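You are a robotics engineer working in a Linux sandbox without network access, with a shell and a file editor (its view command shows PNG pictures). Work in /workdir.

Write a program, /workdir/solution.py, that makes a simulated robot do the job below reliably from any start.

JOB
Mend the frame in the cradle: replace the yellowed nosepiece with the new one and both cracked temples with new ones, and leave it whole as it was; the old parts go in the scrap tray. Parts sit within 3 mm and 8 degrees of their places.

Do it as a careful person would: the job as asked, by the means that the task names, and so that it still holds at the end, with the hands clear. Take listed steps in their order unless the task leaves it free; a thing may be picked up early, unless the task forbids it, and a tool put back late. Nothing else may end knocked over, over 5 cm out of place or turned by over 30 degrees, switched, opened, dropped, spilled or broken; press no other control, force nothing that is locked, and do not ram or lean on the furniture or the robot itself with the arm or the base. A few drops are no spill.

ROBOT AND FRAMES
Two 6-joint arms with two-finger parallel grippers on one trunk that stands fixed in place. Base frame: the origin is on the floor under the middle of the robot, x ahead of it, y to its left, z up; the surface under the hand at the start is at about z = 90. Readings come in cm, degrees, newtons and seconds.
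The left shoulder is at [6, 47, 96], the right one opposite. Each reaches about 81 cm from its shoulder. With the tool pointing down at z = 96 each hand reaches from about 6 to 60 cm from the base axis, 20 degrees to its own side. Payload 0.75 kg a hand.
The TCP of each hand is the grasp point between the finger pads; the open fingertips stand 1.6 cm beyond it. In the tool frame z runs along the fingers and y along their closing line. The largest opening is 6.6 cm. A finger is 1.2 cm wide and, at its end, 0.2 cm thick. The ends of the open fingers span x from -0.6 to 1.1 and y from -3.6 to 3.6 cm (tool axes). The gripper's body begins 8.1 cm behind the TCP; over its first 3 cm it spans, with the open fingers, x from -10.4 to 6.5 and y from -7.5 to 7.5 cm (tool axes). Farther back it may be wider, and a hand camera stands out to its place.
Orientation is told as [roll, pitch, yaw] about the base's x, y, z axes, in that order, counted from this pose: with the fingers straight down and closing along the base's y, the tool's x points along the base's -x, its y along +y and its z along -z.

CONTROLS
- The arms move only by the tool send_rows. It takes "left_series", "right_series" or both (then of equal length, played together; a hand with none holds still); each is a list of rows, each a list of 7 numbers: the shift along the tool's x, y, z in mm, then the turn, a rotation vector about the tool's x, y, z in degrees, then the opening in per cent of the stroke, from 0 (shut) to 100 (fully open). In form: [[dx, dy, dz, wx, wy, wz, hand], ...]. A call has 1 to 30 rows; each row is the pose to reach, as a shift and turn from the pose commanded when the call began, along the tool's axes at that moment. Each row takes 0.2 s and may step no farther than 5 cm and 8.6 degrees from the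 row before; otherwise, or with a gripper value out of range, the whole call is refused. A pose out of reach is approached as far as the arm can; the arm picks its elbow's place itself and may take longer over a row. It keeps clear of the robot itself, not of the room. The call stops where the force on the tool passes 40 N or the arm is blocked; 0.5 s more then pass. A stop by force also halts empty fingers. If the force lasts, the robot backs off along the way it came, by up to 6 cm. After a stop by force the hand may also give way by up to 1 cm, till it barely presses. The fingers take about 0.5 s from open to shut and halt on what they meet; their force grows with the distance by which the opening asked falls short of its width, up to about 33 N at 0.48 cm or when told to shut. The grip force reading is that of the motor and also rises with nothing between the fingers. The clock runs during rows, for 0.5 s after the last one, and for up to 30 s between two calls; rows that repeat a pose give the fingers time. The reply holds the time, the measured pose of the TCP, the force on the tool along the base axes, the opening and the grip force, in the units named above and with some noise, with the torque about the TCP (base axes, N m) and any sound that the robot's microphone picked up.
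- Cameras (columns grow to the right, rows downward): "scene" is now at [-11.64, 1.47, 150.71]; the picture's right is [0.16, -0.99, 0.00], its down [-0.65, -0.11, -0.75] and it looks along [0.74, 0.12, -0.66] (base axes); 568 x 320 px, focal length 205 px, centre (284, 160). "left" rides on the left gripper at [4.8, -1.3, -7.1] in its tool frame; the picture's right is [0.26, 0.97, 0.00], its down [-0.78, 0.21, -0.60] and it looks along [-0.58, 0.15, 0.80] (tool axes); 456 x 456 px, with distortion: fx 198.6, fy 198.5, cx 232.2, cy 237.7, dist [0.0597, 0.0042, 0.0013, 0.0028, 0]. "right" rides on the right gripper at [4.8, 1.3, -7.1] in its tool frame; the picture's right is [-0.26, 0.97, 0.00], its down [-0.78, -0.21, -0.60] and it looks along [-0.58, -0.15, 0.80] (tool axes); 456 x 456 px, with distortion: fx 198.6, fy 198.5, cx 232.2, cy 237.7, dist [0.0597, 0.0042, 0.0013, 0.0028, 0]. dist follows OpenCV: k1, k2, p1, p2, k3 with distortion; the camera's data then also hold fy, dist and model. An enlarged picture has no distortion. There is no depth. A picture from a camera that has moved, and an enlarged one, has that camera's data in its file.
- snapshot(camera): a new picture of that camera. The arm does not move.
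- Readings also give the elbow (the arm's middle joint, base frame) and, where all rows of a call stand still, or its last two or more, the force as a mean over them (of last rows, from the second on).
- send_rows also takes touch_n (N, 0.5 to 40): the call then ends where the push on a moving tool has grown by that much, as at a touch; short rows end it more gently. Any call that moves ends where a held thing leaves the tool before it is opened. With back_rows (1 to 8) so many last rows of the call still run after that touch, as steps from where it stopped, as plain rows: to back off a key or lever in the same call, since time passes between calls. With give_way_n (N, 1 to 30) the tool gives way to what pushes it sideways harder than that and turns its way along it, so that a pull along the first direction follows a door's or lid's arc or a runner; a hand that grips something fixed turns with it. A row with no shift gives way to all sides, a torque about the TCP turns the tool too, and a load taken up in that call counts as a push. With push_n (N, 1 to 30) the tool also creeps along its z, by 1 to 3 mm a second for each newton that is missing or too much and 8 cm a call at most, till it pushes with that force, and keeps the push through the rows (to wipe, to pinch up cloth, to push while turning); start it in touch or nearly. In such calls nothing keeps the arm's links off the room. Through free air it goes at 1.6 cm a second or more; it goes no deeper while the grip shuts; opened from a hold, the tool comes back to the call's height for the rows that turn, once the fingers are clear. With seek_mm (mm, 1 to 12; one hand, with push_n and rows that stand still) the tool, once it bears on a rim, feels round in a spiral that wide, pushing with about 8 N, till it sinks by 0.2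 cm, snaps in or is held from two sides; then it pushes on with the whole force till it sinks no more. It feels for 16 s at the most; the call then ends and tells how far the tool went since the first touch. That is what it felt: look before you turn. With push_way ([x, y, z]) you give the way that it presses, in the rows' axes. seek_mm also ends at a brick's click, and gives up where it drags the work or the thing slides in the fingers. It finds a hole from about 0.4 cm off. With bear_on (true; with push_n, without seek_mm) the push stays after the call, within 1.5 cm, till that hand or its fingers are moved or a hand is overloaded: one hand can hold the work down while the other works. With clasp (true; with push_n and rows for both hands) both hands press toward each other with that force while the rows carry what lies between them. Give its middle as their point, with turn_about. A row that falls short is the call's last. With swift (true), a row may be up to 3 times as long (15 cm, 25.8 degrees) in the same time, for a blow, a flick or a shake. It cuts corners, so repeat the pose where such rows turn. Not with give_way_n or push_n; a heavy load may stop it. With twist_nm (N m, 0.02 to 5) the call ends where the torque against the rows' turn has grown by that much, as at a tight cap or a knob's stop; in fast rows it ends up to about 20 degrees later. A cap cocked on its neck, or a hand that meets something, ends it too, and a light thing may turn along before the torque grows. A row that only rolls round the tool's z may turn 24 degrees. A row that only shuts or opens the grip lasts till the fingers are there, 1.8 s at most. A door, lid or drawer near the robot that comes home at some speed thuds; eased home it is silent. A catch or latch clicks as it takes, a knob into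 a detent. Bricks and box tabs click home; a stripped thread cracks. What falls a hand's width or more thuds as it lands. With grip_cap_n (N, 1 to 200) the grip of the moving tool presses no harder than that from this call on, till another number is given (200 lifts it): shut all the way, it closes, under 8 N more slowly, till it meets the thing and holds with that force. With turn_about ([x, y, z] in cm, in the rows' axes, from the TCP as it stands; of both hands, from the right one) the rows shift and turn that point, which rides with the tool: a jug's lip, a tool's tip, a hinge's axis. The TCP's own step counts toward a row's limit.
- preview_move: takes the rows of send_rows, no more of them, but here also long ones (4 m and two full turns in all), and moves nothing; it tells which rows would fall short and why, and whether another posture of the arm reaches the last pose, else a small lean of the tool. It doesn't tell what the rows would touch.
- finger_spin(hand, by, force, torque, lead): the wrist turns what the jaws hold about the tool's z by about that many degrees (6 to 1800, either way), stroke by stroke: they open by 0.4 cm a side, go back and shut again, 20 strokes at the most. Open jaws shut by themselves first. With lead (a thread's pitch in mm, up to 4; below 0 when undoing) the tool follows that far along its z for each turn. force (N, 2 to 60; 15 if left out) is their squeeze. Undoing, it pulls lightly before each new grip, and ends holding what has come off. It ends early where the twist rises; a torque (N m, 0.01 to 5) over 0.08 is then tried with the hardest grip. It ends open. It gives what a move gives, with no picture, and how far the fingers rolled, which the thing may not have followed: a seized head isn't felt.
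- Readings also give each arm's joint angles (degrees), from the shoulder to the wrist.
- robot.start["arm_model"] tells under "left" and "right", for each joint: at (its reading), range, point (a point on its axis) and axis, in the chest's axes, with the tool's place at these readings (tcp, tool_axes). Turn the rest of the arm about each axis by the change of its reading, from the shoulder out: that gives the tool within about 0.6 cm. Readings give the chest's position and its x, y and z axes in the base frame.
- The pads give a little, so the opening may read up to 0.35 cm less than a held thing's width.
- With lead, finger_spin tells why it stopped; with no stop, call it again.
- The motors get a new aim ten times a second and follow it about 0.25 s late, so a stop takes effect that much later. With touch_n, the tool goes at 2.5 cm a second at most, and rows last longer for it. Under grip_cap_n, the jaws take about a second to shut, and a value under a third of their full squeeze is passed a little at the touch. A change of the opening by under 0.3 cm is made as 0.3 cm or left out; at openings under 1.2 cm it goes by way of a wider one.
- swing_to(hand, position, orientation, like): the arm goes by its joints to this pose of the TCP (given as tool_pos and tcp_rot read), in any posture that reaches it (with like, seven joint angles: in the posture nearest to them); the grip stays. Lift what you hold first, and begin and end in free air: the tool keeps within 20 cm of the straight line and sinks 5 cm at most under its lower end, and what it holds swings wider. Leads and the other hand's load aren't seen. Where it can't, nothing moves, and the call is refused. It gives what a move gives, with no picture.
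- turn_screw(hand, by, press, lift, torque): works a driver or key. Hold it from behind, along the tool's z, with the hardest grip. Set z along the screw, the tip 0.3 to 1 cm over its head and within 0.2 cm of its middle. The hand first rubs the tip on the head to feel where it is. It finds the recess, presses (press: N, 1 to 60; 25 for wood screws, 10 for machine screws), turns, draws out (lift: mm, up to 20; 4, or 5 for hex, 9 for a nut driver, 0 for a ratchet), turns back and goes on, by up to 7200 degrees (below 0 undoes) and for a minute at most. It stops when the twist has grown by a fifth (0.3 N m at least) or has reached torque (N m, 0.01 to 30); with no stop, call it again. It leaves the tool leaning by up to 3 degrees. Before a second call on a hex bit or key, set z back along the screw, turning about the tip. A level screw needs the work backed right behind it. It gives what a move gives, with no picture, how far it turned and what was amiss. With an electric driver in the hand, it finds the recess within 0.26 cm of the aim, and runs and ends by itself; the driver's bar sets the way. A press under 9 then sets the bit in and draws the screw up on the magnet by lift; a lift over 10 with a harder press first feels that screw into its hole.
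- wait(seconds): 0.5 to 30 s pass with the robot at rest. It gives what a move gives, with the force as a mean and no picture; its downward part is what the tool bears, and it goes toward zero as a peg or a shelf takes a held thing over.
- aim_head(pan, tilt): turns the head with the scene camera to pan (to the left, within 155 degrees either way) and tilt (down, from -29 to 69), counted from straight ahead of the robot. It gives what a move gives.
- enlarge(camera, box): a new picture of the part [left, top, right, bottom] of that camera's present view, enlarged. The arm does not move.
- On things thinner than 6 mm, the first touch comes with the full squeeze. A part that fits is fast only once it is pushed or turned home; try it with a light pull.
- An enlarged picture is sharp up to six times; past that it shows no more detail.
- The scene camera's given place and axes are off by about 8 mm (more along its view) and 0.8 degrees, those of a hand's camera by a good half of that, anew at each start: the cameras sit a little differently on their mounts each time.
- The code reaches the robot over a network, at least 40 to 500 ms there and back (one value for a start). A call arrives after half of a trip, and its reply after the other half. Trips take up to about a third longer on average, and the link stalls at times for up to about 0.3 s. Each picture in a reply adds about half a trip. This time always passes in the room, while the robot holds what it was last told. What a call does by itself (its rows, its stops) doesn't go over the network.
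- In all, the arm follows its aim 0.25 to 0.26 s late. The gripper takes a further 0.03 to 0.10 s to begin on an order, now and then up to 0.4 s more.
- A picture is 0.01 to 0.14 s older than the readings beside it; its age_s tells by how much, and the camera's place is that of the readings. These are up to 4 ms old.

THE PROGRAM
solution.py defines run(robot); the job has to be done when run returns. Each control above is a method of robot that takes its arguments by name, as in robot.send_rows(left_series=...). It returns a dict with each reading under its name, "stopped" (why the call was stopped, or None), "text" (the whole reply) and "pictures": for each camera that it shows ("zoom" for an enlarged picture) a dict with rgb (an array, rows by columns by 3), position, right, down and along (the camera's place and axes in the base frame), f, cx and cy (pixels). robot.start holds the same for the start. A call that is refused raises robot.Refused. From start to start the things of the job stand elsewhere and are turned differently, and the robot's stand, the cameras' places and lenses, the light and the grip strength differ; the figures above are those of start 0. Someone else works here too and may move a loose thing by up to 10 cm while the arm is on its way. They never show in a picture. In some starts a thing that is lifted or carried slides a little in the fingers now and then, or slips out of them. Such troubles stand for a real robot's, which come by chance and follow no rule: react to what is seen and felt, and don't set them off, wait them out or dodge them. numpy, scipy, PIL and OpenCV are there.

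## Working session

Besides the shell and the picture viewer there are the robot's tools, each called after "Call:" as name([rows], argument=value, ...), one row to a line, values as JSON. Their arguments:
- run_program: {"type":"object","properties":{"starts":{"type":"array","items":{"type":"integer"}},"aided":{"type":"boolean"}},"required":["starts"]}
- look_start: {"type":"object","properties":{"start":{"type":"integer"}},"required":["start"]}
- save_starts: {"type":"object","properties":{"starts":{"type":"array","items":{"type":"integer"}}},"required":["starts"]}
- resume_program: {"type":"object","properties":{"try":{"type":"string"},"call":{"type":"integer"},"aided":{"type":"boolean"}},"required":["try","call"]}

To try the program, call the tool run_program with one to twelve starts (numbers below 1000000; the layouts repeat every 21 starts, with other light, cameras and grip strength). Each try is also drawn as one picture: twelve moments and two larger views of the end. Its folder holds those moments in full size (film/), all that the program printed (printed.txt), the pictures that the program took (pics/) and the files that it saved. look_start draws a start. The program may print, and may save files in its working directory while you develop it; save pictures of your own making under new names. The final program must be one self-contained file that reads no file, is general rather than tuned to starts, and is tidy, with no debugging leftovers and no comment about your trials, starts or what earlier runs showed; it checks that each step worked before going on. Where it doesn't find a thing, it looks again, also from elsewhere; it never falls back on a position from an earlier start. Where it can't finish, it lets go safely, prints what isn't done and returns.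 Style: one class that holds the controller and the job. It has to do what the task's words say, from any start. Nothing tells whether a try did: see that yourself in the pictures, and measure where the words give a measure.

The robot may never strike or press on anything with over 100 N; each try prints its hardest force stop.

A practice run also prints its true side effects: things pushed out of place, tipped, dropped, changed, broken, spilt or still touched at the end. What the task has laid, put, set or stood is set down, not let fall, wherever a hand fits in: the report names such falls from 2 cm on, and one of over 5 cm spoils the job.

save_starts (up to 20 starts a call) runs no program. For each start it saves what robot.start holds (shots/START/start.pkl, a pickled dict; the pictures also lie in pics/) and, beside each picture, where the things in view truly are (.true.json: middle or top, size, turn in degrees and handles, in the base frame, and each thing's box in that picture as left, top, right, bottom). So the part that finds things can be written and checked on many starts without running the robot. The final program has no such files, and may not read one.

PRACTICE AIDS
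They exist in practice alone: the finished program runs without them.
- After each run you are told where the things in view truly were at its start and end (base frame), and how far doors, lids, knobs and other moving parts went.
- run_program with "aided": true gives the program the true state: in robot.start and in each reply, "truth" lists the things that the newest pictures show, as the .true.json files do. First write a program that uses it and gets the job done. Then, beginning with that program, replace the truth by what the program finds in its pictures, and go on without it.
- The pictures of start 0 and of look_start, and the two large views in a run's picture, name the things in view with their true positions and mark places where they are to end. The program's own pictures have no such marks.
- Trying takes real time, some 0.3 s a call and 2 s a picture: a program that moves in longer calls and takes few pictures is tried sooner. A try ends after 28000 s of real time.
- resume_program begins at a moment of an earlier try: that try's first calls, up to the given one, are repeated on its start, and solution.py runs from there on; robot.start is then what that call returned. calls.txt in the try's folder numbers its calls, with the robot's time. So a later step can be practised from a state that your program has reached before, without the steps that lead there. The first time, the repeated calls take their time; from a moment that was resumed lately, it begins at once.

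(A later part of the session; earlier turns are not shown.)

Call:
run_program(starts=[221,222,223,224,225,226,227,228,229,230,237,238])

```text
start 221: the program ran to its end; ended at 688 s after 568 calls; force stops 0; side effects: none; picture: runs/063_start221/film.png
truly, at the start (base frame, cm): glasses front middle [40.0, -1.0, 91.8], turned -90.0 degrees; new nosepiece middle [48.1, -14.2, 90.6], turned -94.0 degrees; new temple middle [40.3, -17.2, 97.9], turned -97.0 degrees; new temple middle [39.7, -22.0, 97.9], turned -97.0 degrees; yellowed nosepiece middle [40.2, -1.0, 92.6], turned -90.0 degrees; cracked temple middle [39.9, 5.4, 98.9], turned -90.0 degrees; cracked temple middle [39.9, -7.3, 98.9], turned -90.0 degrees; scrap tray top [39.5, 17.5, 90.4], turned -90.0 degrees; spares board middle [36.5, -19.2, 91.7], turned -97.0 degrees; scrap tray middle [39.5, 17.5, 91.7], turned -90.0 degrees; blue round glasses left temple middle [55.4, -14.5, 92.9], turned to 0.0 degrees (shut 85.0, open 0.0); optical screwdriver middle [54.7, 17.4, 90.5], turned -84.0 degrees; glasses middle [62.0, -22.0, 92.5], turned 0.0 degrees; job tray middle [62.0, -14.0, 92.1], turned 0.0 degrees; right bench top drawer middle [41.6, -2.0, 77.3], slid to -0.0 (shut 0.0, open 29.0); blue round glasses right temple middle [68.6, -14.5, 92.9], turned to 0.0 degrees (shut 85.0, open 0.0)
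truly, at the end (base frame, cm): glasses front middle [40.0, -0.9, 91.8], turned -90.0 degrees; new nosepiece middle [40.1, -0.9, 92.6], turned -90.0 degrees; new temple middle [39.8, 5.4, 98.9], turned -89.0 degrees; new temple middle [39.9, -7.3, 98.9], turned -90.0 degrees; yellowed nosepiece middle [39.5, 18.7, 91.4], turned -5.0 degrees; cracked temple middle [39.9, 17.8, 90.6], turned 85.0 degrees; cracked temple middle [39.6, 14.8, 90.9], turned 74.0 degrees; scrap tray top [39.5, 17.9, 90.4], turned -89.0 degrees; spares board middle [36.4, -19.2, 91.7], turned -97.0 degrees; scrap tray middle [39.5, 17.9, 91.7], turned -89.0 degrees; black glasses case lid middle [57.0, 36.0, 94.6], turned to -0.0 degrees (shut 0.0, open 105.0); glasses case middle [57.0, 36.0, 91.4], turned -90.0 degrees; glasses middle [54.0, 57.4, 92.1], turned -84.0 degrees; optical screwdriver middle [54.7, 17.4, 90.5], turned -84.0 degrees
truly, parts that move: blue round glasses left temple turns from 85 (shut) to 0 (open) degrees: 0 at the start, 0 to 0 on the way, 0 at the end; right bench top drawer slides from 0 (shut) to 290 (open) mm: -0 at the start, -0 to -0 on the way, -0 at the end; blue round glasses right temple turns from 85 (shut) to 0 (open) degrees: 0 at the start, 0 to 0 on the way, 0 at the end; black glasses case lid turns from 0 (shut) to 105 (open) degrees: -0 at the start, -0 to -0 on the way, -0 at the end; right bench third drawer slides from 0 (shut) to 290 (open) mm: 0 at the start, 0 to 0 on the way, 0 at the end; nose pad pliers arm turns from 0 (shut) to 25 (open) degrees: -0 at the start, -0 to -0 on the way, -0 at the end; black round glasses right temple turns from 85 (shut) to 0 (open) degrees: 0 at the start, 0 to 0 on the way, 0 at the end; frame warmer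 mode dial turns from 0 (shut) to 100 (open) degrees: 0 at the start, 0 to 0 on the way, 0 at the end

start 222: the program ran to its end; ended at 575 s after 505 calls; force stops 0; side effects: none; picture: runs/063_start222/film.png
truly, at the start (base frame, cm): glasses front middle [45.0, -6.0, 91.8], turned -90.0 degrees; new nosepiece middle [35.0, -13.7, 90.6], turned -80.0 degrees; new temple middle [45.6, -22.7, 97.9], turned -78.0 degrees; new temple middle [46.6, -27.4, 97.9], turned -78.0 degrees; yellowed nosepiece middle [45.2, -6.0, 92.6], turned -90.0 degrees; cracked temple middle [44.9, 0.4, 98.9], turned -90.0 degrees; cracked temple middle [44.9, -12.3, 98.9], turned -90.0 degrees; scrap tray top [44.5, 12.5, 90.4], turned -90.0 degrees; scrap tray middle [44.5, 12.5, 91.7], turned -90.0 degrees; optical screwdriver middle [59.7, 12.4, 90.5], turned -84.0 degrees; right bench top drawer middle [46.6, -7.0, 77.3], slid to -0.0 (shut 0.0, open 29.0); spares board middle [42.6, -25.7, 91.7], turned -78.0 degrees; black glasses case lid middle [62.0, 31.0, 94.6], turned to -0.0 degrees (shut 0.0, open 105.0)
truly, at the end (base frame, cm): glasses front middle [45.0, -6.1, 91.8], turned -91.0 degrees; new nosepiece middle [45.1, -6.1, 92.6], turned -91.0 degrees; new temple middle [44.9, 0.3, 98.9], turned -91.0 degrees; new temple middle [44.8, -12.4, 98.9], turned -90.0 degrees; yellowed nosepiece middle [44.6, 12.7, 91.3], turned 81.0 degrees; cracked temple middle [45.0, 12.6, 90.6], turned -113.0 degrees; cracked temple middle [44.6, 15.3, 90.9], turned -137.0 degrees; scrap tray top [44.5, 12.7, 90.4], turned -90.0 degrees; spares board middle [42.6, -25.8, 91.7], turned -78.0 degrees; scrap tray middle [44.5, 12.7, 91.7], turned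 -90.0 degrees; glasses middle [59.0, 52.4, 92.1], turned -84.0 degrees; black glasses case lid middle [62.0, 31.0, 94.6], turned to -0.0 degrees (shut 0.0, open 105.0)
truly, parts that move: right bench top drawer slides from 0 (shut) to 290 (open) mm: -0 at the start, -0 to -0 on the way, -0 at the end; black glasses case lid turns from 0 (shut) to 105 (open) degrees: -0 at the start, -0 to -0 on the way, -0 at the end; blue round glasses left temple turns from 85 (shut) to 0 (open) degrees: 0 at the start, 0 to 0 on the way, 0 at the end; right bench third drawer slides from 0 (shut) to 290 (open) mm: 0 at the start, 0 to 0 on the way, 0 at the end; blue round glasses right temple turns from 85 (shut) to 0 (open) degrees: 0 at the start, 0 to 0 on the way, 0 at the end; nose pad pliers arm turns from 0 (shut) to 25 (open) degrees: -0 at the start, -0 to -0 on the way, -0 at the end; frame warmer mode dial turns from 0 (shut) to 100 (open) degrees: 0 at the start, 0 to 0 on the way, 0 at the end

start 223: the program ran to its end; ended at 840 s after 509 calls; force stops 0; side effects: none; picture: runs/063_start223/film.png
truly, at the start (base frame, cm): glasses front middle [40.0, -1.0, 91.8], turned -90.0 degrees; new nosepiece middle [28.6, -4.8, 90.6], turned 22.0 degrees; new temple middle [44.5, -14.2, 97.9], turned -70.0 degrees; new temple middle [46.2, -18.7, 97.9], turned -70.0 degrees; yellowed nosepiece middle [40.1, -1.0, 92.6], turned -90.0 degrees; cracked temple middle [39.9, 5.3, 98.9], turned -90.0 degrees; cracked temple middle [39.9, -7.4, 98.9], turned -90.0 degrees; scrap tray top [39.5, 17.5, 90.4], turned -90.0 degrees; scrap tray middle [39.5, 17.5, 91.7], turned -90.0 degrees; optical screwdriver middle [54.7, 17.4, 90.5],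 turned -84.0 degrees; spares board middle [42.0, -17.7, 91.7], turned -70.0 degrees; right bench top drawer middle [41.6, -2.0, 77.3], slid to -0.0 (shut 0.0, open 29.0); black glasses case lid middle [57.0, 36.0, 94.6], turned to -0.0 degrees (shut 0.0, open 105.0); blue round glasses left temple middle [55.4, -14.5, 92.9], turned to 0.0 degrees (shut 85.0, open 0.0); glasses case middle [57.0, 36.0, 91.4], turned -90.0 degrees; nose pad pliers middle [64.7, 8.1, 90.5], turned 80.0 degrees
truly, at the end (base frame, cm): glasses front middle [40.0, -1.0, 91.8], turned -90.0 degrees; new nosepiece middle [40.1, -1.0, 92.6], turned -90.0 degrees; new temple middle [39.8, 5.3, 98.9], turned -89.0 degrees; new temple middle [39.9, -7.4, 98.9], turned -90.0 degrees; yellowed nosepiece middle [34.1, 16.4, 91.4], turned 106.0 degrees; cracked temple middle [39.6, 17.5, 90.6], turned -134.0 degrees; cracked temple middle [38.7, 16.7, 91.1], turned -114.0 degrees; scrap tray top [39.3, 17.0, 90.4], turned -90.0 degrees; spares board middle [41.7, -17.9, 91.7], turned -70.0 degrees; scrap tray middle [39.3, 17.0, 91.7], turned -90.0 degrees; black glasses case lid middle [57.0, 36.0, 94.6], turned to -0.0 degrees (shut 0.0, open 105.0); glasses case middle [57.0, 36.0, 91.4], turned -90.0 degrees; glasses middle [54.0, 57.4, 92.1], turned -84.0 degrees; optical screwdriver middle [54.7, 17.4, 90.5], turned -84.0 degrees; blue round glasses left temple middle [55.4, -14.5, 92.9], turned to 0.0 degrees (shut 85.0, open 0.0)
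truly, parts that move: right bench top drawer slides from 0 (shut) to 290 (open) mm: -0 at the start, -0 to -0 on the way, -0 at the end; black glasses case lid turns from 0 (shut) to 105 (open) degrees: -0 at the start, -0 to -0 on the way, -0 at the end; blue round glasses left temple turns from 85 (shut) to 0 (open) degrees: 0 at the start, 0 to 0 on the way, 0 at the end; nose pad pliers arm turns from 0 (shut) to 25 (open) degrees: -0 at the start, -0 to -0 on the way, -0 at the end; right bench third drawer slides from 0 (shut) to 290 (open) mm: 0 at the start, 0 to 0 on the way, 0 at the end; blue round glasses right temple turns from 85 (shut) to 0 (open) degrees: 0 at the start, 0 to 0 on the way, 0 at the end; frame warmer mode dial turns from 0 (shut) to 100 (open) degrees: 0 at the start, 0 to 0 on the way, 0 at the end

start 224: the program ran to its end; ended at 668 s after 546 calls; force stops 0; side effects: none; picture: runs/063_start224/film.png
truly, at the start (base frame, cm): glasses front middle [40.0, 19.0, 91.8], turned -90.0 degrees; new nosepiece middle [29.4, -0.3, 90.6], turned -87.0 degrees; new temple middle [44.0, 5.0, 97.9], turned -76.0 degrees; new temple middle [45.1, 0.4, 97.9], turned -76.0 degrees; yellowed nosepiece middle [40.2, 19.0, 92.6], turned -90.0 degrees; cracked temple middle [39.9, 25.4, 98.9], turned -90.0 degrees; cracked temple middle [39.9, 12.7, 98.9], turned -90.0 degrees; scrap tray top [39.5, 37.5, 90.4], turned -90.0 degrees; scrap tray middle [39.5, 37.5, 91.7], turned -90.0 degrees; optical screwdriver middle [54.7, 37.4, 90.5], turned -84.0 degrees; spares board middle [41.1, 1.8, 91.7], turned -76.0 degrees; right bench top drawer middle [41.6, 18.0, 77.3], slid to -0.0 (shut 0.0, open 29.0); nose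 pad pliers middle [64.7, 28.1, 90.5], turned 80.0 degrees; nose pad pliers arm middle [66.7, 27.4, 90.5], turned to -0.0 degrees (shut 0.0, open 25.0); black glasses case lid middle [57.0, 56.0, 94.6], turned to -0.0 degrees (shut 0.0, open 105.0); glasses case middle [57.0, 56.0, 91.4], turned -90.0 degrees
truly, at the end (base frame, cm): glasses front middle [40.0, 19.0, 91.8], turned -91.0 degrees; new nosepiece middle [40.1, 19.0, 92.6], turned -91.0 degrees; new temple middle [40.0, 25.3, 98.9], turned -91.0 degrees; new temple middle [39.7, 12.6, 98.9], turned -89.0 degrees; yellowed nosepiece middle [38.8, 37.1, 91.3], turned 88.0 degrees; cracked temple middle [39.3, 37.3, 90.6], turned 66.0 degrees; cracked temple middle [39.5, 36.7, 91.1], turned 67.0 degrees; scrap tray top [39.2, 36.7, 90.4], turned -89.0 degrees; scrap tray middle [39.2, 36.7, 91.7], turned -89.0 degrees; optical screwdriver middle [54.7, 37.4, 90.5], turned -84.0 degrees; black glasses case lid middle [57.0, 56.0, 94.6], turned to -0.0 degrees (shut 0.0, open 105.0)
truly, parts that move: right bench top drawer slides from 0 (shut) to 290 (open) mm: -0 at the start, -0 to -0 on the way, -0 at the end; nose pad pliers arm turns from 0 (shut) to 25 (open) degrees: -0 at the start, -0 to -0 on the way, -0 at the end; black glasses case lid turns from 0 (shut) to 105 (open) degrees: -0 at the start, -0 to -0 on the way, -0 at the end; blue round glasses left temple turns from 85 (shut) to 0 (open) degrees: 0 at the start, 0 to 0 on the way, 0 at the end; right bench third drawer slides from 0 (shut) to 290 (open) mm: 0 at the start, 0 to 0 on the way, 0 at the end; blue round glasses right temple turns from 85 (shut) to 0 (open) degrees: 0 at the start, 0 to 0 on the way, 0 at the end

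start 225: the program ran to its end; ended at 810 s after 554 calls; force stops 0; side effects: none; picture: runs/063_start225/film.png
truly, at the start (base frame, cm): glasses front middle [40.0, -1.0, 91.8], turned -90.0 degrees; new temple middle [39.1, -15.1, 97.9], turned -83.0 degrees; new temple middle [39.7, -19.8, 97.9], turned -83.0 degrees; cracked temple middle [39.9, 5.3, 98.9], turned -90.0 degrees; cracked temple middle [39.9, -7.4, 98.9], turned -90.0 degrees; scrap tray top [39.5, 17.5, 90.4], turned -90.0 degrees; scrap tray middle [39.5, 17.5, 91.7], turned -90.0 degrees; optical screwdriver middle [54.7, 17.4, 90.5], turned -84.0 degrees; spares board middle [35.9, -17.9, 91.7], turned -83.0 degrees; right bench top drawer middle [41.6, -2.0, 77.3], slid to -0.0 (shut 0.0, open 29.0); black glasses case lid middle [57.0, 36.0, 94.6], turned to -0.0 degrees (shut 0.0, open 105.0); glasses case middle [57.0, 36.0, 91.4], turned -90.0 degrees; nose pad pliers middle [64.7, 8.1, 90.5], turned 80.0 degrees
truly, at the end (base frame, cm): glasses front middle [40.0, -1.0, 91.8], turned -89.0 degrees; new nosepiece middle [40.1, -1.0, 92.6], turned -90.0 degrees; new temple middle [39.7, 5.3, 98.9], turned -90.0 degrees; new temple middle [40.0, -7.4, 98.9], turned -89.0 degrees; cracked temple middle [39.8, 17.1, 90.6], turned -117.0 degrees; cracked temple middle [39.3, 20.3, 90.9], turned -141.0 degrees; scrap tray top [39.4, 17.6, 90.4], turned -91.0 degrees; spares board middle [35.8, -18.0, 91.7], turned -83.0 degrees; scrap tray middle [39.4, 17.6, 91.7], turned -91.0 degrees; black glasses case lid middle [57.0, 36.0, 94.6], turned to -0.0 degrees (shut 0.0, open 105.0); glasses case middle [57.0, 36.0, 91.4], turned -90.0 degrees; glasses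 middle [54.0, 57.4, 92.1], turned -84.0 degrees; optical screwdriver middle [54.7, 17.4, 90.5], turned -84.0 degrees; blue round glasses left temple middle [55.4, -14.5, 92.9], turned to 0.0 degrees (shut 85.0, open 0.0)
truly, parts that move: right bench top drawer slides from 0 (shut) to 290 (open) mm: -0 at the start, -0 to -0 on the way, -0 at the end; black glasses case lid turns from 0 (shut) to 105 (open) degrees: -0 at the start, -0 to -0 on the way, -0 at the end; blue round glasses left temple turns from 85 (shut) to 0 (open) degrees: 0 at the start, 0 to 0 on the way, 0 at the end; blue round glasses right temple turns from 85 (shut) to 0 (open) degrees: 0 at the start, 0 to 0 on the way, 0 at the end; right bench third drawer slides from 0 (shut) to 290 (open) mm: 0 at the start, 0 to 0 on the way, 0 at the end; nose pad pliers arm turns from 0 (shut) to 25 (open) degrees: -0 at the start, -0 to -0 on the way, -0 at the end; frame warmer mode dial turns from 0 (shut) to 100 (open) degrees: 0 at the start, 0 to 0 on the way, 0 at the end; black round glasses right temple turns from 85 (shut) to 0 (open) degrees: 0 at the start, 0 to 0 on the way, 0 at the end

start 226: the program ran to its end; ended at 548 s after 508 calls; force stops 0; side effects: none; picture: runs/063_start226/film.png
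truly, at the start (base frame, cm): glasses front middle [40.0, -1.0, 91.8], turned -90.0 degrees; new nosepiece middle [46.8, -8.9, 90.6], turned -175.0 degrees; new temple middle [39.8, -16.1, 97.9], turned -69.0 degrees; new temple middle [41.5, -20.6, 97.9], turned -69.0 degrees; cracked temple middle [39.9, 5.4, 98.9], turned -90.0 degrees; cracked temple middle [39.9, -7.3, 98.9], turned -90.0 degrees; scrap tray top [39.5, 17.5, 90.4], turned -90.0 degrees; scrap tray middle [39.5, 17.5, 91.7], turned -90.0 degrees; spares board middle [37.3, -19.7, 91.7], turned -69.0 degrees; optical screwdriver middle [54.7, 17.4, 90.5], turned -84.0 degrees; blue round glasses left temple middle [55.4, -14.5, 92.9], turned to 0.0 degrees (shut 85.0, open 0.0); right bench top drawer middle [41.6, -2.0, 77.3], slid to -0.0 (shut 0.0, open 29.0); nose pad pliers middle [64.7, 8.1, 90.5], turned 80.0 degrees; job tray middle [62.0, -14.0, 92.1], turned 0.0 degrees; glasses middle [62.0, -22.0, 92.5], turned 0.0 degrees; black glasses case lid middle [57.0, 36.0, 94.6], turned to -0.0 degrees (shut 0.0, open 105.0)
truly, at the end (base frame, cm): glasses front middle [40.0, -1.1, 91.8], turned -90.0 degrees; new nosepiece middle [40.1, -1.1, 92.6], turned -89.0 degrees; new temple middle [39.8, 5.3, 98.9], turned -90.0 degrees; new temple middle [39.9, -7.4, 98.9], turned -90.0 degrees; cracked temple middle [39.8, 16.9, 90.6], turned -87.0 degrees; cracked temple middle [39.7, 20.5, 90.9], turned -105.0 degrees; scrap tray top [39.9, 17.7, 90.4], turned -90.0 degrees; spares board middle [37.3, -19.8, 91.7], turned -70.0 degrees; scrap tray middle [39.9, 17.7, 91.7], turned -90.0 degrees; black glasses case lid middle [57.0, 36.0, 94.6], turned to -0.0 degrees (shut 0.0, open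 105.0); glasses case middle [57.0, 36.0, 91.4], turned -90.0 degrees; glasses middle [54.0, 57.4, 92.1], turned -84.0 degrees; optical screwdriver middle [54.7, 17.4, 90.5], turned -84.0 degrees
truly, parts that move: blue round glasses left temple turns from 85 (shut) to 0 (open) degrees: 0 at the start, 0 to 0 on the way, 0 at the end; right bench top drawer slides from 0 (shut) to 290 (open) mm: -0 at the start, -0 to -0 on the way, -0 at the end; black glasses case lid turns from 0 (shut) to 105 (open) degrees: -0 at the start, -0 to -0 on the way, -0 at the end; right bench third drawer slides from 0 (shut) to 290 (open) mm: 0 at the start, 0 to 0 on the way, 0 at the end; blue round glasses right temple turns from 85 (shut) to 0 (open) degrees: 0 at the start, 0 to 0 on the way, 0 at the end; nose pad pliers arm turns from 0 (shut) to 25 (open) degrees: -0 at the start, -0 to -0 on the way, -0 at the end

start 227: the program ran to its end; ended at 604 s after 474 calls; force stops 0; side effects: none; picture: runs/063_start227/film.png
truly, at the start (base frame, cm): glasses front middle [40.0, 14.0, 91.8], turned -90.0 degrees; new temple middle [41.3, -5.8, 97.9], turned -89.0 degrees; new temple middle [41.4, -10.6, 97.9], turned -89.0 degrees; yellowed nosepiece middle [40.2, 14.0, 92.6], turned -90.0 degrees; cracked temple middle [39.9, 20.4, 98.9], turned -90.0 degrees; cracked temple middle [39.9, 7.7, 98.9], turned -90.0 degrees; scrap tray top [39.5, 32.5, 90.4], turned -90.0 degrees; scrap tray middle [39.5, 32.5, 91.7], turned -90.0 degrees; optical screwdriver middle [54.7, 32.4, 90.5], turned -84.0 degrees; spares board middle [37.8, -8.2, 91.7], turned -89.0 degrees; right bench top drawer middle [41.6, 13.0, 77.3], slid to -0.0 (shut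 0.0, open 29.0); blue round glasses left temple middle [55.4, 0.5, 92.9], turned to 0.0 degrees (shut 85.0, open 0.0); nose pad pliers middle [64.7, 23.1, 90.5], turned 80.0 degrees; nose pad pliers arm middle [66.7, 22.4, 90.5], turned to -0.0 degrees (shut 0.0, open 25.0); job tray middle [62.0, 1.0, 92.1], turned 0.0 degrees; black glasses case lid middle [57.0, 51.0, 94.6], turned to -0.0 degrees (shut 0.0, open 105.0)
truly, at the end (base frame, cm): glasses front middle [40.0, 14.1, 91.8], turned -89.0 degrees; new nosepiece middle [40.2, 14.0, 92.6], turned -86.0 degrees; new temple middle [39.7, 20.4, 98.9], turned -88.0 degrees; new temple middle [40.0, 7.7, 98.9], turned -90.0 degrees; yellowed nosepiece middle [39.5, 32.2, 91.2], turned -98.0 degrees; cracked temple middle [39.2, 33.5, 90.6], turned -100.0 degrees; cracked temple middle [39.5, 35.3, 91.1], turned -90.0 degrees; scrap tray top [39.8, 32.6, 90.4], turned -90.0 degrees; scrap tray middle [39.8, 32.6, 91.7], turned -90.0 degrees; optical screwdriver middle [54.7, 32.4, 90.5], turned -84.0 degrees; black glasses case lid middle [57.0, 51.0, 94.6], turned to -0.0 degrees (shut 0.0, open 105.0); spares board middle [37.9, -8.3, 91.7], turned -89.0 degrees
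truly, parts that move: right bench top drawer slides from 0 (shut) to 290 (open) mm: -0 at the start, -0 to -0 on the way, -0 at the end; blue round glasses left temple turns from 85 (shut) to 0 (open) degrees: 0 at the start, 0 to 0 on the way, 0 at the end; nose pad pliers arm turns from 0 (shut) to 25 (open) degrees: -0 at the start, -0 to -0 on the way, -0 at the end; black glasses case lid turns from 0 (shut) to 105 (open) degrees: -0 at the start, -0 to -0 on the way, -0 at the end; right bench third drawer slides from 0 (shut) to 290 (open) mm: 0 at the start, 0 to 0 on the way, 0 at the end; blue round glasses right temple turns from 85 (shut) to 0 (open) degrees: 0 at the start, 0 to 0 on the way, 0 at the end; frame warmer mode dial turns from 0 (shut) to 100 (open) degrees: 0 at the start, 0 to 0 on the way, 0 at the end

start 228: the program ran to its end; ended at 670 s after 537 calls; force stops 0; side effects: none; picture: runs/063_start228/film.png
truly, at the start (base frame, cm): glasses front middle [40.0, 19.0, 91.8], turned -90.0 degrees; new nosepiece middle [34.5, -7.3, 90.6], turned -108.0 degrees; new temple middle [41.6, 5.4, 97.9], turned -97.0 degrees; new temple middle [41.0, 0.6, 97.9], turned -97.0 degrees; yellowed nosepiece middle [40.2, 19.0, 92.6], turned -90.0 degrees; cracked temple middle [39.9, 25.4, 98.9], turned -90.0 degrees; cracked temple middle [39.9, 12.7, 98.9], turned -90.0 degrees; scrap tray top [39.5, 37.5, 90.4], turned -90.0 degrees; scrap tray middle [39.5, 37.5, 91.7], turned -90.0 degrees; optical screwdriver middle [54.7, 37.4, 90.5], turned -84.0 degrees; nose pad pliers middle [64.7, 28.1, 90.5], turned 80.0 degrees; black glasses case lid middle [57.0, 56.0, 94.6], turned to -0.0 degrees (shut 0.0,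 open 105.0); nose pad pliers arm middle [66.7, 27.4, 90.5], turned to -0.0 degrees (shut 0.0, open 25.0); spares board middle [37.7, 3.5, 91.7], turned -97.0 degrees; glasses case middle [57.0, 56.0, 91.4], turned -90.0 degrees; blue round glasses left temple middle [55.4, 5.5, 92.9], turned to 0.0 degrees (shut 85.0, open 0.0)
truly, at the end (base frame, cm): glasses front middle [40.0, 19.0, 91.8], turned -91.0 degrees; new nosepiece middle [40.2, 18.9, 92.6], turned -91.0 degrees; new temple middle [40.0, 25.3, 98.9], turned -90.0 degrees; new temple middle [39.8, 12.6, 98.9], turned -91.0 degrees; yellowed nosepiece middle [38.9, 36.5, 91.4], turned 170.0 degrees; cracked temple middle [39.0, 37.5, 90.6], turned -102.0 degrees; cracked temple middle [39.7, 39.7, 90.9], turned -106.0 degrees; scrap tray top [39.5, 37.3, 90.4], turned -90.0 degrees; scrap tray middle [39.5, 37.3, 91.7], turned -90.0 degrees; optical screwdriver middle [54.7, 37.4, 90.5], turned -84.0 degrees; black glasses case lid middle [57.0, 56.0, 94.6], turned to -0.0 degrees (shut 0.0, open 105.0)
truly, parts that move: black glasses case lid turns from 0 (shut) to 105 (open) degrees: -0 at the start, -0 to -0 on the way, -0 at the end; nose pad pliers arm turns from 0 (shut) to 25 (open) degrees: -0 at the start, -0 to -0 on the way, -0 at the end; blue round glasses left temple turns from 85 (shut) to 0 (open) degrees: 0 at the start, 0 to 0 on the way, 0 at the end; right bench top drawer slides from 0 (shut) to 290 (open) mm: -0 at the start, -0 to -0 on the way, -0 at the end; right bench third drawer slides from 0 (shut) to 290 (open) mm: 0 at the start, 0 to 0 on the way, 0 at the end; blue round glasses right temple turns from 85 (shut) to 0 (open) degrees: 0 at the start, 0 to 0 on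 the way, 0 at the end; frame warmer mode dial turns from 0 (shut) to 100 (open) degrees: 0 at the start, 0 to 0 on the way, 0 at the end

start 229: the program ran to its end; ended at 729 s after 562 calls; force stops 0; side effects: none; picture: runs/063_start229/film.png
truly, at the start (base frame, cm): glasses front middle [40.0, 9.0, 91.8], turned -90.0 degrees; new nosepiece middle [49.5, 4.2, 90.6], turned 10.0 degrees; new temple middle [40.2, -10.1, 97.9], turned -98.0 degrees; new temple middle [39.6, -14.8, 97.9], turned -98.0 degrees; cracked temple middle [39.9, 15.4, 98.9], turned -90.0 degrees; cracked temple middle [39.9, 2.7, 98.9], turned -90.0 degrees; scrap tray top [39.5, 27.5, 90.4], turned -90.0 degrees; spares board middle [36.4, -12.0, 91.7], turned -98.0 degrees; scrap tray middle [39.5, 27.5, 91.7], turned -90.0 degrees; blue round glasses left temple middle [55.4, -4.5, 92.9], turned to 0.0 degrees (shut 85.0, open 0.0); optical screwdriver middle [54.7, 27.4, 90.5], turned -84.0 degrees; glasses middle [62.0, -12.0, 92.5], turned 0.0 degrees; job tray middle [62.0, -4.0, 92.1], turned 0.0 degrees; right bench top drawer middle [41.6, 8.0, 77.3], slid to -0.0 (shut 0.0, open 29.0); nose pad pliers middle [64.7, 18.1, 90.5], turned 80.0 degrees; black glasses case lid middle [57.0, 46.0, 94.6], turned to -0.0 degrees (shut 0.0, open 105.0)
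truly, at the end (base frame, cm): glasses front middle [40.0, 9.0, 91.8], turned -90.0 degrees; new nosepiece middle [40.1, 9.0, 92.6], turned -89.0 degrees; new temple middle [39.8, 15.4, 98.9], turned -90.0 degrees; new temple middle [39.9, 2.7, 98.9], turned -89.0 degrees; yellowed nosepiece middle [39.7, 27.3, 91.5], turned 90.0 degrees; cracked temple middle [39.9, 27.7, 90.6], turned 81.0 degrees; cracked temple middle [39.8, 29.6, 90.9], turned -119.0 degrees; scrap tray top [39.7, 27.3, 90.4], turned -90.0 degrees; scrap tray middle [39.7, 27.3, 91.7], turned -90.0 degrees; spares board middle [36.3, -12.0, 91.7], turned -98.0 degrees; black glasses case lid middle [57.0, 46.0, 94.6], turned to -0.0 degrees (shut 0.0, open 105.0); optical screwdriver middle [54.7, 27.4, 90.5], turned -84.0 degrees; glasses case middle [57.0, 46.0, 91.4], turned -90.0 degrees
truly, parts that move: blue round glasses left temple turns from 85 (shut) to 0 (open) degrees: 0 at the start, 0 to 0 on the way, 0 at the end; right bench top drawer slides from 0 (shut) to 290 (open) mm: -0 at the start, -0 to -0 on the way, -0 at the end; black glasses case lid turns from 0 (shut) to 105 (open) degrees: -0 at the start, -0 to -0 on the way, -0 at the end; right bench third drawer slides from 0 (shut) to 290 (open) mm: 0 at the start, 0 to 0 on the way, 0 at the end; blue round glasses right temple turns from 85 (shut) to 0 (open) degrees: 0 at the start, 0 to 0 on the way, 0 at the end; nose pad pliers arm turns from 0 (shut) to 25 (open) degrees: -0 at the start, -0 to -0 on the way, -0 at the end; frame warmer mode dial turns from 0 (shut) to 100 (open) degrees: 0 at the start, 0 to 0 on the way, 0 at the end; black round glasses right temple turns from 85 (shut) to 0 (open) degrees: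 0 at the start, 0 to 0 on the way, 0 at the end

start 230: the program ran to its end; ended at 617 s after 476 calls; force stops 0; side effects: none; picture: runs/063_start230/film.png
truly, at the start (base frame, cm): glasses front middle [40.0, -1.0, 91.8], turned -90.0 degrees; new temple middle [42.5, -19.0, 97.9], turned -93.0 degrees; new temple middle [42.3, -23.8, 97.9], turned -93.0 degrees; yellowed nosepiece middle [40.1, -1.0, 92.6], turned -90.0 degrees; cracked temple middle [39.9, 5.3, 98.9], turned -90.0 degrees; cracked temple middle [39.9, -7.4, 98.9], turned -90.0 degrees; scrap tray top [39.5, 17.5, 90.4], turned -90.0 degrees; scrap tray middle [39.5, 17.5, 91.7], turned -90.0 degrees; optical screwdriver middle [54.7, 17.4, 90.5], turned -84.0 degrees; right bench top drawer middle [41.6, -2.0, 77.3], slid to -0.0 (shut 0.0, open 29.0); spares board middle [38.9, -21.2, 91.7], turned -93.0 degrees; blue round glasses left temple middle [55.4, -14.5, 92.9], turned to 0.0 degrees (shut 85.0, open 0.0); nose pad pliers middle [64.7, 8.1, 90.5], turned 80.0 degrees; black glasses case lid middle [57.0, 36.0, 94.6], turned to -0.0 degrees (shut 0.0, open 105.0); nose pad pliers arm middle [66.7, 7.4, 90.5], turned to -0.0 degrees (shut 0.0, open 25.0); glasses case middle [57.0, 36.0, 91.4], turned -90.0 degrees
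truly, at the end (base frame, cm): glasses front middle [40.0, -1.0, 91.8], turned -90.0 degrees; new nosepiece middle [40.2, -1.0, 92.6], turned -90.0 degrees; new temple middle [39.9, 5.4, 98.9], turned -90.0 degrees; new temple middle [39.9, -7.3, 98.9], turned -89.0 degrees; yellowed nosepiece middle [44.5, 17.7, 91.4], turned -83.0 degrees; cracked temple middle [39.0, 17.4, 90.6], turned -102.0 degrees; cracked temple middle [39.5, 19.7, 90.9], turned -106.0 degrees; scrap tray top [39.3, 16.9, 90.4], turned -90.0 degrees; spares board middle [38.7, -21.2, 91.7], turned -92.0 degrees; scrap tray middle [39.3, 16.9, 91.7], turned -90.0 degrees; black glasses case lid middle [57.0, 36.0, 94.6], turned to -0.0 degrees (shut 0.0, open 105.0); glasses case middle [57.0, 36.0, 91.4], turned -90.0 degrees; glasses middle [54.0, 57.4, 92.1], turned -84.0 degrees; optical screwdriver middle [54.7, 17.4, 90.5], turned -84.0 degrees
truly, parts that move: right bench top drawer slides from 0 (shut) to 290 (open) mm: -0 at the start, -0 to -0 on the way, -0 at the end; blue round glasses left temple turns from 85 (shut) to 0 (open) degrees: 0 at the start, 0 to 0 on the way, 0 at the end; black glasses case lid turns from 0 (shut) to 105 (open) degrees: -0 at the start, -0 to -0 on the way, -0 at the end; nose pad pliers arm turns from 0 (shut) to 25 (open) degrees: -0 at the start, -0 to -0 on the way, -0 at the end; right bench third drawer slides from 0 (shut) to 290 (open) mm: 0 at the start, 0 to 0 on the way, 0 at the end; blue round glasses right temple turns from 85 (shut) to 0 (open) degrees: 0 at the start, 0 to 0 on the way, 0 at the end; frame warmer mode dial turns from 0 (shut) to 100 (open) degrees: 0 at the start, 0 to 0 on the way, 0 at the end; black round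 glasses right temple turns from 85 (shut) to 0 (open) degrees: 0 at the start, 0 to 0 on the way, 0 at the end

start 237: the program ran to its end; ended at 644 s after 505 calls; force stops 0; side effects: none; picture: runs/063_start237/film.png
truly, at the start (base frame, cm): glasses front middle [45.0, 19.0, 91.8], turned -90.0 degrees; new nosepiece middle [35.3, 17.3, 90.6], turned -32.0 degrees; new temple middle [44.3, 5.3, 97.9], turned -84.0 degrees; new temple middle [44.8, 0.5, 97.9], turned -84.0 degrees; yellowed nosepiece middle [45.2, 19.0, 92.6], turned -90.0 degrees; cracked temple middle [44.9, 25.4, 98.9], turned -90.0 degrees; cracked temple middle [44.9, 12.7, 98.9], turned -90.0 degrees; scrap tray top [44.5, 37.5, 90.4], turned -90.0 degrees; scrap tray middle [44.5, 37.5, 91.7], turned -90.0 degrees; optical screwdriver middle [59.7, 37.4, 90.5], turned -84.0 degrees; black glasses case lid middle [62.0, 56.0, 94.6], turned to -0.0 degrees (shut 0.0, open 105.0); spares board middle [41.0, 2.5, 91.7], turned -84.0 degrees; glasses case middle [62.0, 56.0, 91.4], turned -90.0 degrees; right bench top drawer middle [46.6, 18.0, 77.3], slid to -0.0 (shut 0.0, open 29.0); nose pad pliers middle [69.7, 28.1, 90.5], turned 80.0 degrees
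truly, at the end (base frame, cm): glasses front middle [45.0, 19.0, 91.8], turned -90.0 degrees; new nosepiece middle [45.2, 19.0, 92.6], turned -90.0 degrees; new temple middle [44.9, 25.4, 98.9], turned -89.0 degrees; new temple middle [44.9, 12.7, 98.9], turned -91.0 degrees; yellowed nosepiece middle [43.8, 37.4, 91.1], turned -91.0 degrees; cracked temple middle [43.8, 37.7, 90.6], turned 59.0 degrees; cracked temple middle [43.9, 34.9, 90.9], turned 41.0 degrees; scrap tray top [44.1, 37.6, 90.4], turned -89.0 degrees; scrap tray middle [44.1, 37.6, 91.7], turned -89.0 degrees; optical screwdriver middle [59.7, 37.4, 90.5], turned -84.0 degrees
truly, parts that move: black glasses case lid turns from 0 (shut) to 105 (open) degrees: -0 at the start, -0 to -0 on the way, -0 at the end; right bench top drawer slides from 0 (shut) to 290 (open) mm: -0 at the start, -0 to -0 on the way, -0 at the end; blue round glasses left temple turns from 85 (shut) to 0 (open) degrees: 0 at the start, 0 to 0 on the way, 0 at the end; right bench third drawer slides from 0 (shut) to 290 (open) mm: 0 at the start, 0 to 0 on the way, 0 at the end; blue round glasses right temple turns from 85 (shut) to 0 (open) degrees: 0 at the start, 0 to 0 on the way, 0 at the end; nose pad pliers arm turns from 0 (shut) to 25 (open) degrees: -0 at the start, -0 to -0 on the way, -0 at the end; frame warmer mode dial turns from 0 (shut) to 100 (open) degrees: 0 at the start, 0 to 0 on the way, 0 at the end

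start 238: the program ran to its end; ended at 759 s after 579 calls; force stops 0; side effects: none; picture: runs/063_start238/film.png
truly, at the start (base frame, cm): glasses front middle [40.0, 19.0, 91.8], turned -90.0 degrees; new nosepiece middle [41.5, -6.3, 90.6], turned 78.0 degrees; new temple middle [38.6, 3.0, 97.9], turned -90.0 degrees; new temple middle [38.6, -1.8, 97.9], turned -90.0 degrees; yellowed nosepiece middle [40.2, 19.0, 92.6], turned -90.0 degrees; cracked temple middle [39.9, 25.4, 98.9], turned -90.0 degrees; cracked temple middle [39.9, 12.7, 98.9], turned -90.0 degrees; scrap tray top [39.5, 37.5, 90.4], turned -90.0 degrees; scrap tray middle [39.5, 37.5, 91.7], turned -90.0 degrees; optical screwdriver middle [54.7, 37.4, 90.5], turned -84.0 degrees; spares board middle [35.0, 0.6, 91.7], turned -90.0 degrees; blue round glasses left temple middle [55.4, 5.5, 92.9], turned to 0.0 degrees (shut 85.0, open 0.0); right bench top drawer middle [41.6, 18.0, 77.3], slid to -0.0 (shut 0.0, open 29.0); nose pad pliers middle [64.7, 28.1, 90.5], turned 80.0 degrees; black glasses case lid middle [57.0, 56.0, 94.6], turned to -0.0 degrees (shut 0.0, open 105.0); nose pad pliers arm middle [66.7, 27.4, 90.5], turned to -0.0 degrees (shut 0.0, open 25.0)
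truly, at the end (base frame, cm): glasses front middle [40.0, 18.9, 91.8], turned -91.0 degrees; new nosepiece middle [40.2, 18.9, 92.6], turned -91.0 degrees; new temple middle [40.0, 25.3, 98.9], turned -90.0 degrees; new temple middle [39.8, 12.6, 98.9], turned -90.0 degrees; yellowed nosepiece middle [39.5, 37.8, 91.1], turned 93.0 degrees; cracked temple middle [39.8, 37.6, 90.6], turned 97.0 degrees; cracked temple middle [39.1, 35.1, 90.8], turned 87.0 degrees; scrap tray top [39.4, 37.4, 90.4], turned -90.0 degrees; scrap tray middle [39.4, 37.4, 91.7], turned -90.0 degrees; optical screwdriver middle [54.7, 37.4, 90.5], turned -84.0 degrees; black glasses case lid middle [57.0, 56.0, 94.6], turned to -0.0 degrees (shut 0.0, open 105.0)
truly, parts that move: blue round glasses left temple turns from 85 (shut) to 0 (open) degrees: 0 at the start, 0 to 0 on the way, 0 at the end; right bench top drawer slides from 0 (shut) to 290 (open) mm: -0 at the start, -0 to -0 on the way, -0 at the end; black glasses case lid turns from 0 (shut) to 105 (open) degrees: -0 at the start, -0 to -0 on the way, -0 at the end; nose pad pliers arm turns from 0 (shut) to 25 (open) degrees: -0 at the start, -0 to -0 on the way, -0 at the end; blue round glasses right temple turns from 85 (shut) to 0 (open) degrees: 0 at the start, 0 to 0 on the way, 0 at the end; right bench third drawer slides from 0 (shut) to 290 (open) mm: 0 at the start, 0 to 0 on the way, 0 at the end; frame warmer mode dial turns from 0 (shut) to 100 (open) degrees: 0 at the start, 0 to 0 on the way, 0 at the end
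```

```bash
cd /workdir && python3 - <<'E'
from PIL import Image; import glob
out=Image.new('RGB',(1092,924))
for i,s in enumerate((225,226)):
    im=Image.open(sorted(glob.glob(f'runs/063_start{s}/film/*'))[-1]); w,h=im.size
    out.paste(im.crop((int(w*.34),int(h*.34),int(w*.66),int(h*.58))).resize((1092,462),Image.LANCZOS),(0,462*i))
out.save('dev/end225.png')
E
cmp solution.py runs/063_start238/solution.py && echo same; cat runs/063_*/printed.txt | wc -c; grep -n -E "#DEV|open\(|truth|import " solution.py
```

```text
same
0
7:from contextlib import suppress
8:from itertools import islice, product
9:from types import SimpleNamespace as Bag
11:import cv2
12:import numpy as np
13:from scipy.ndimage import percentile_filter
14:from scipy.spatial.transform import Rotation
```

View /workdir/dev/end225.png

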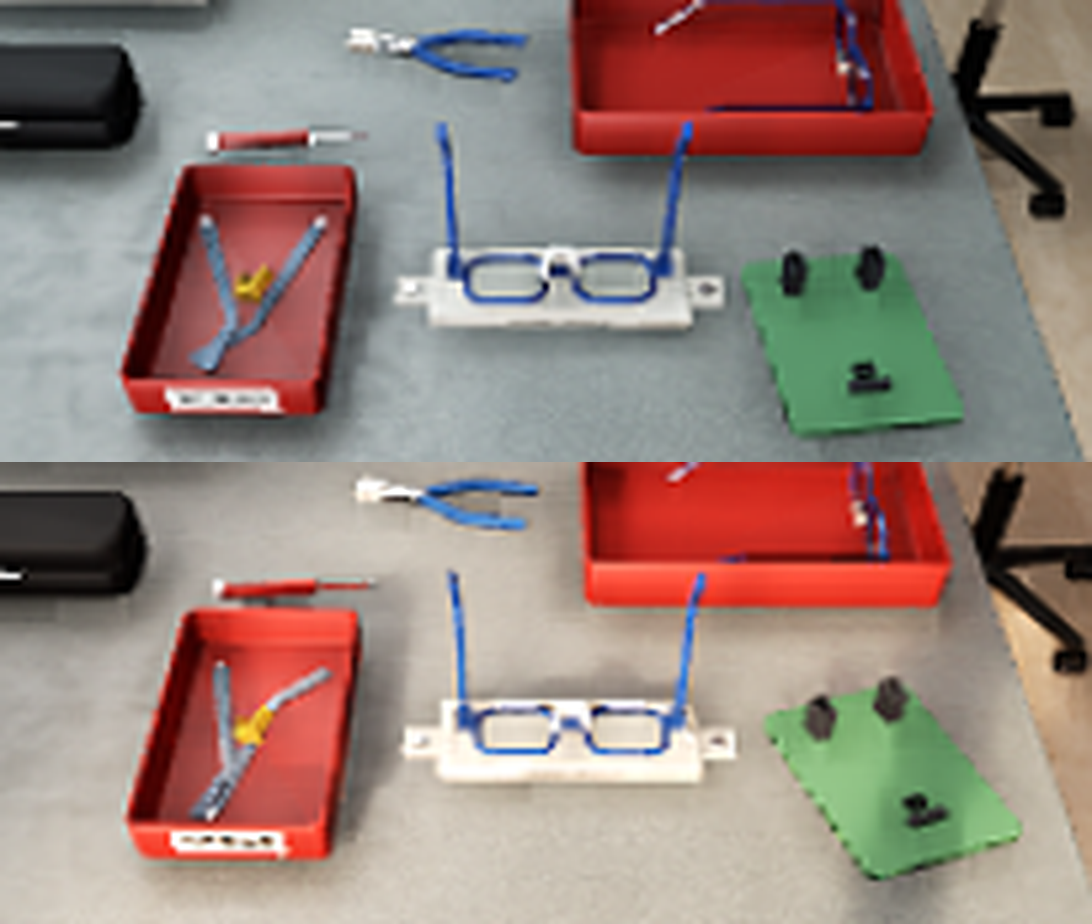

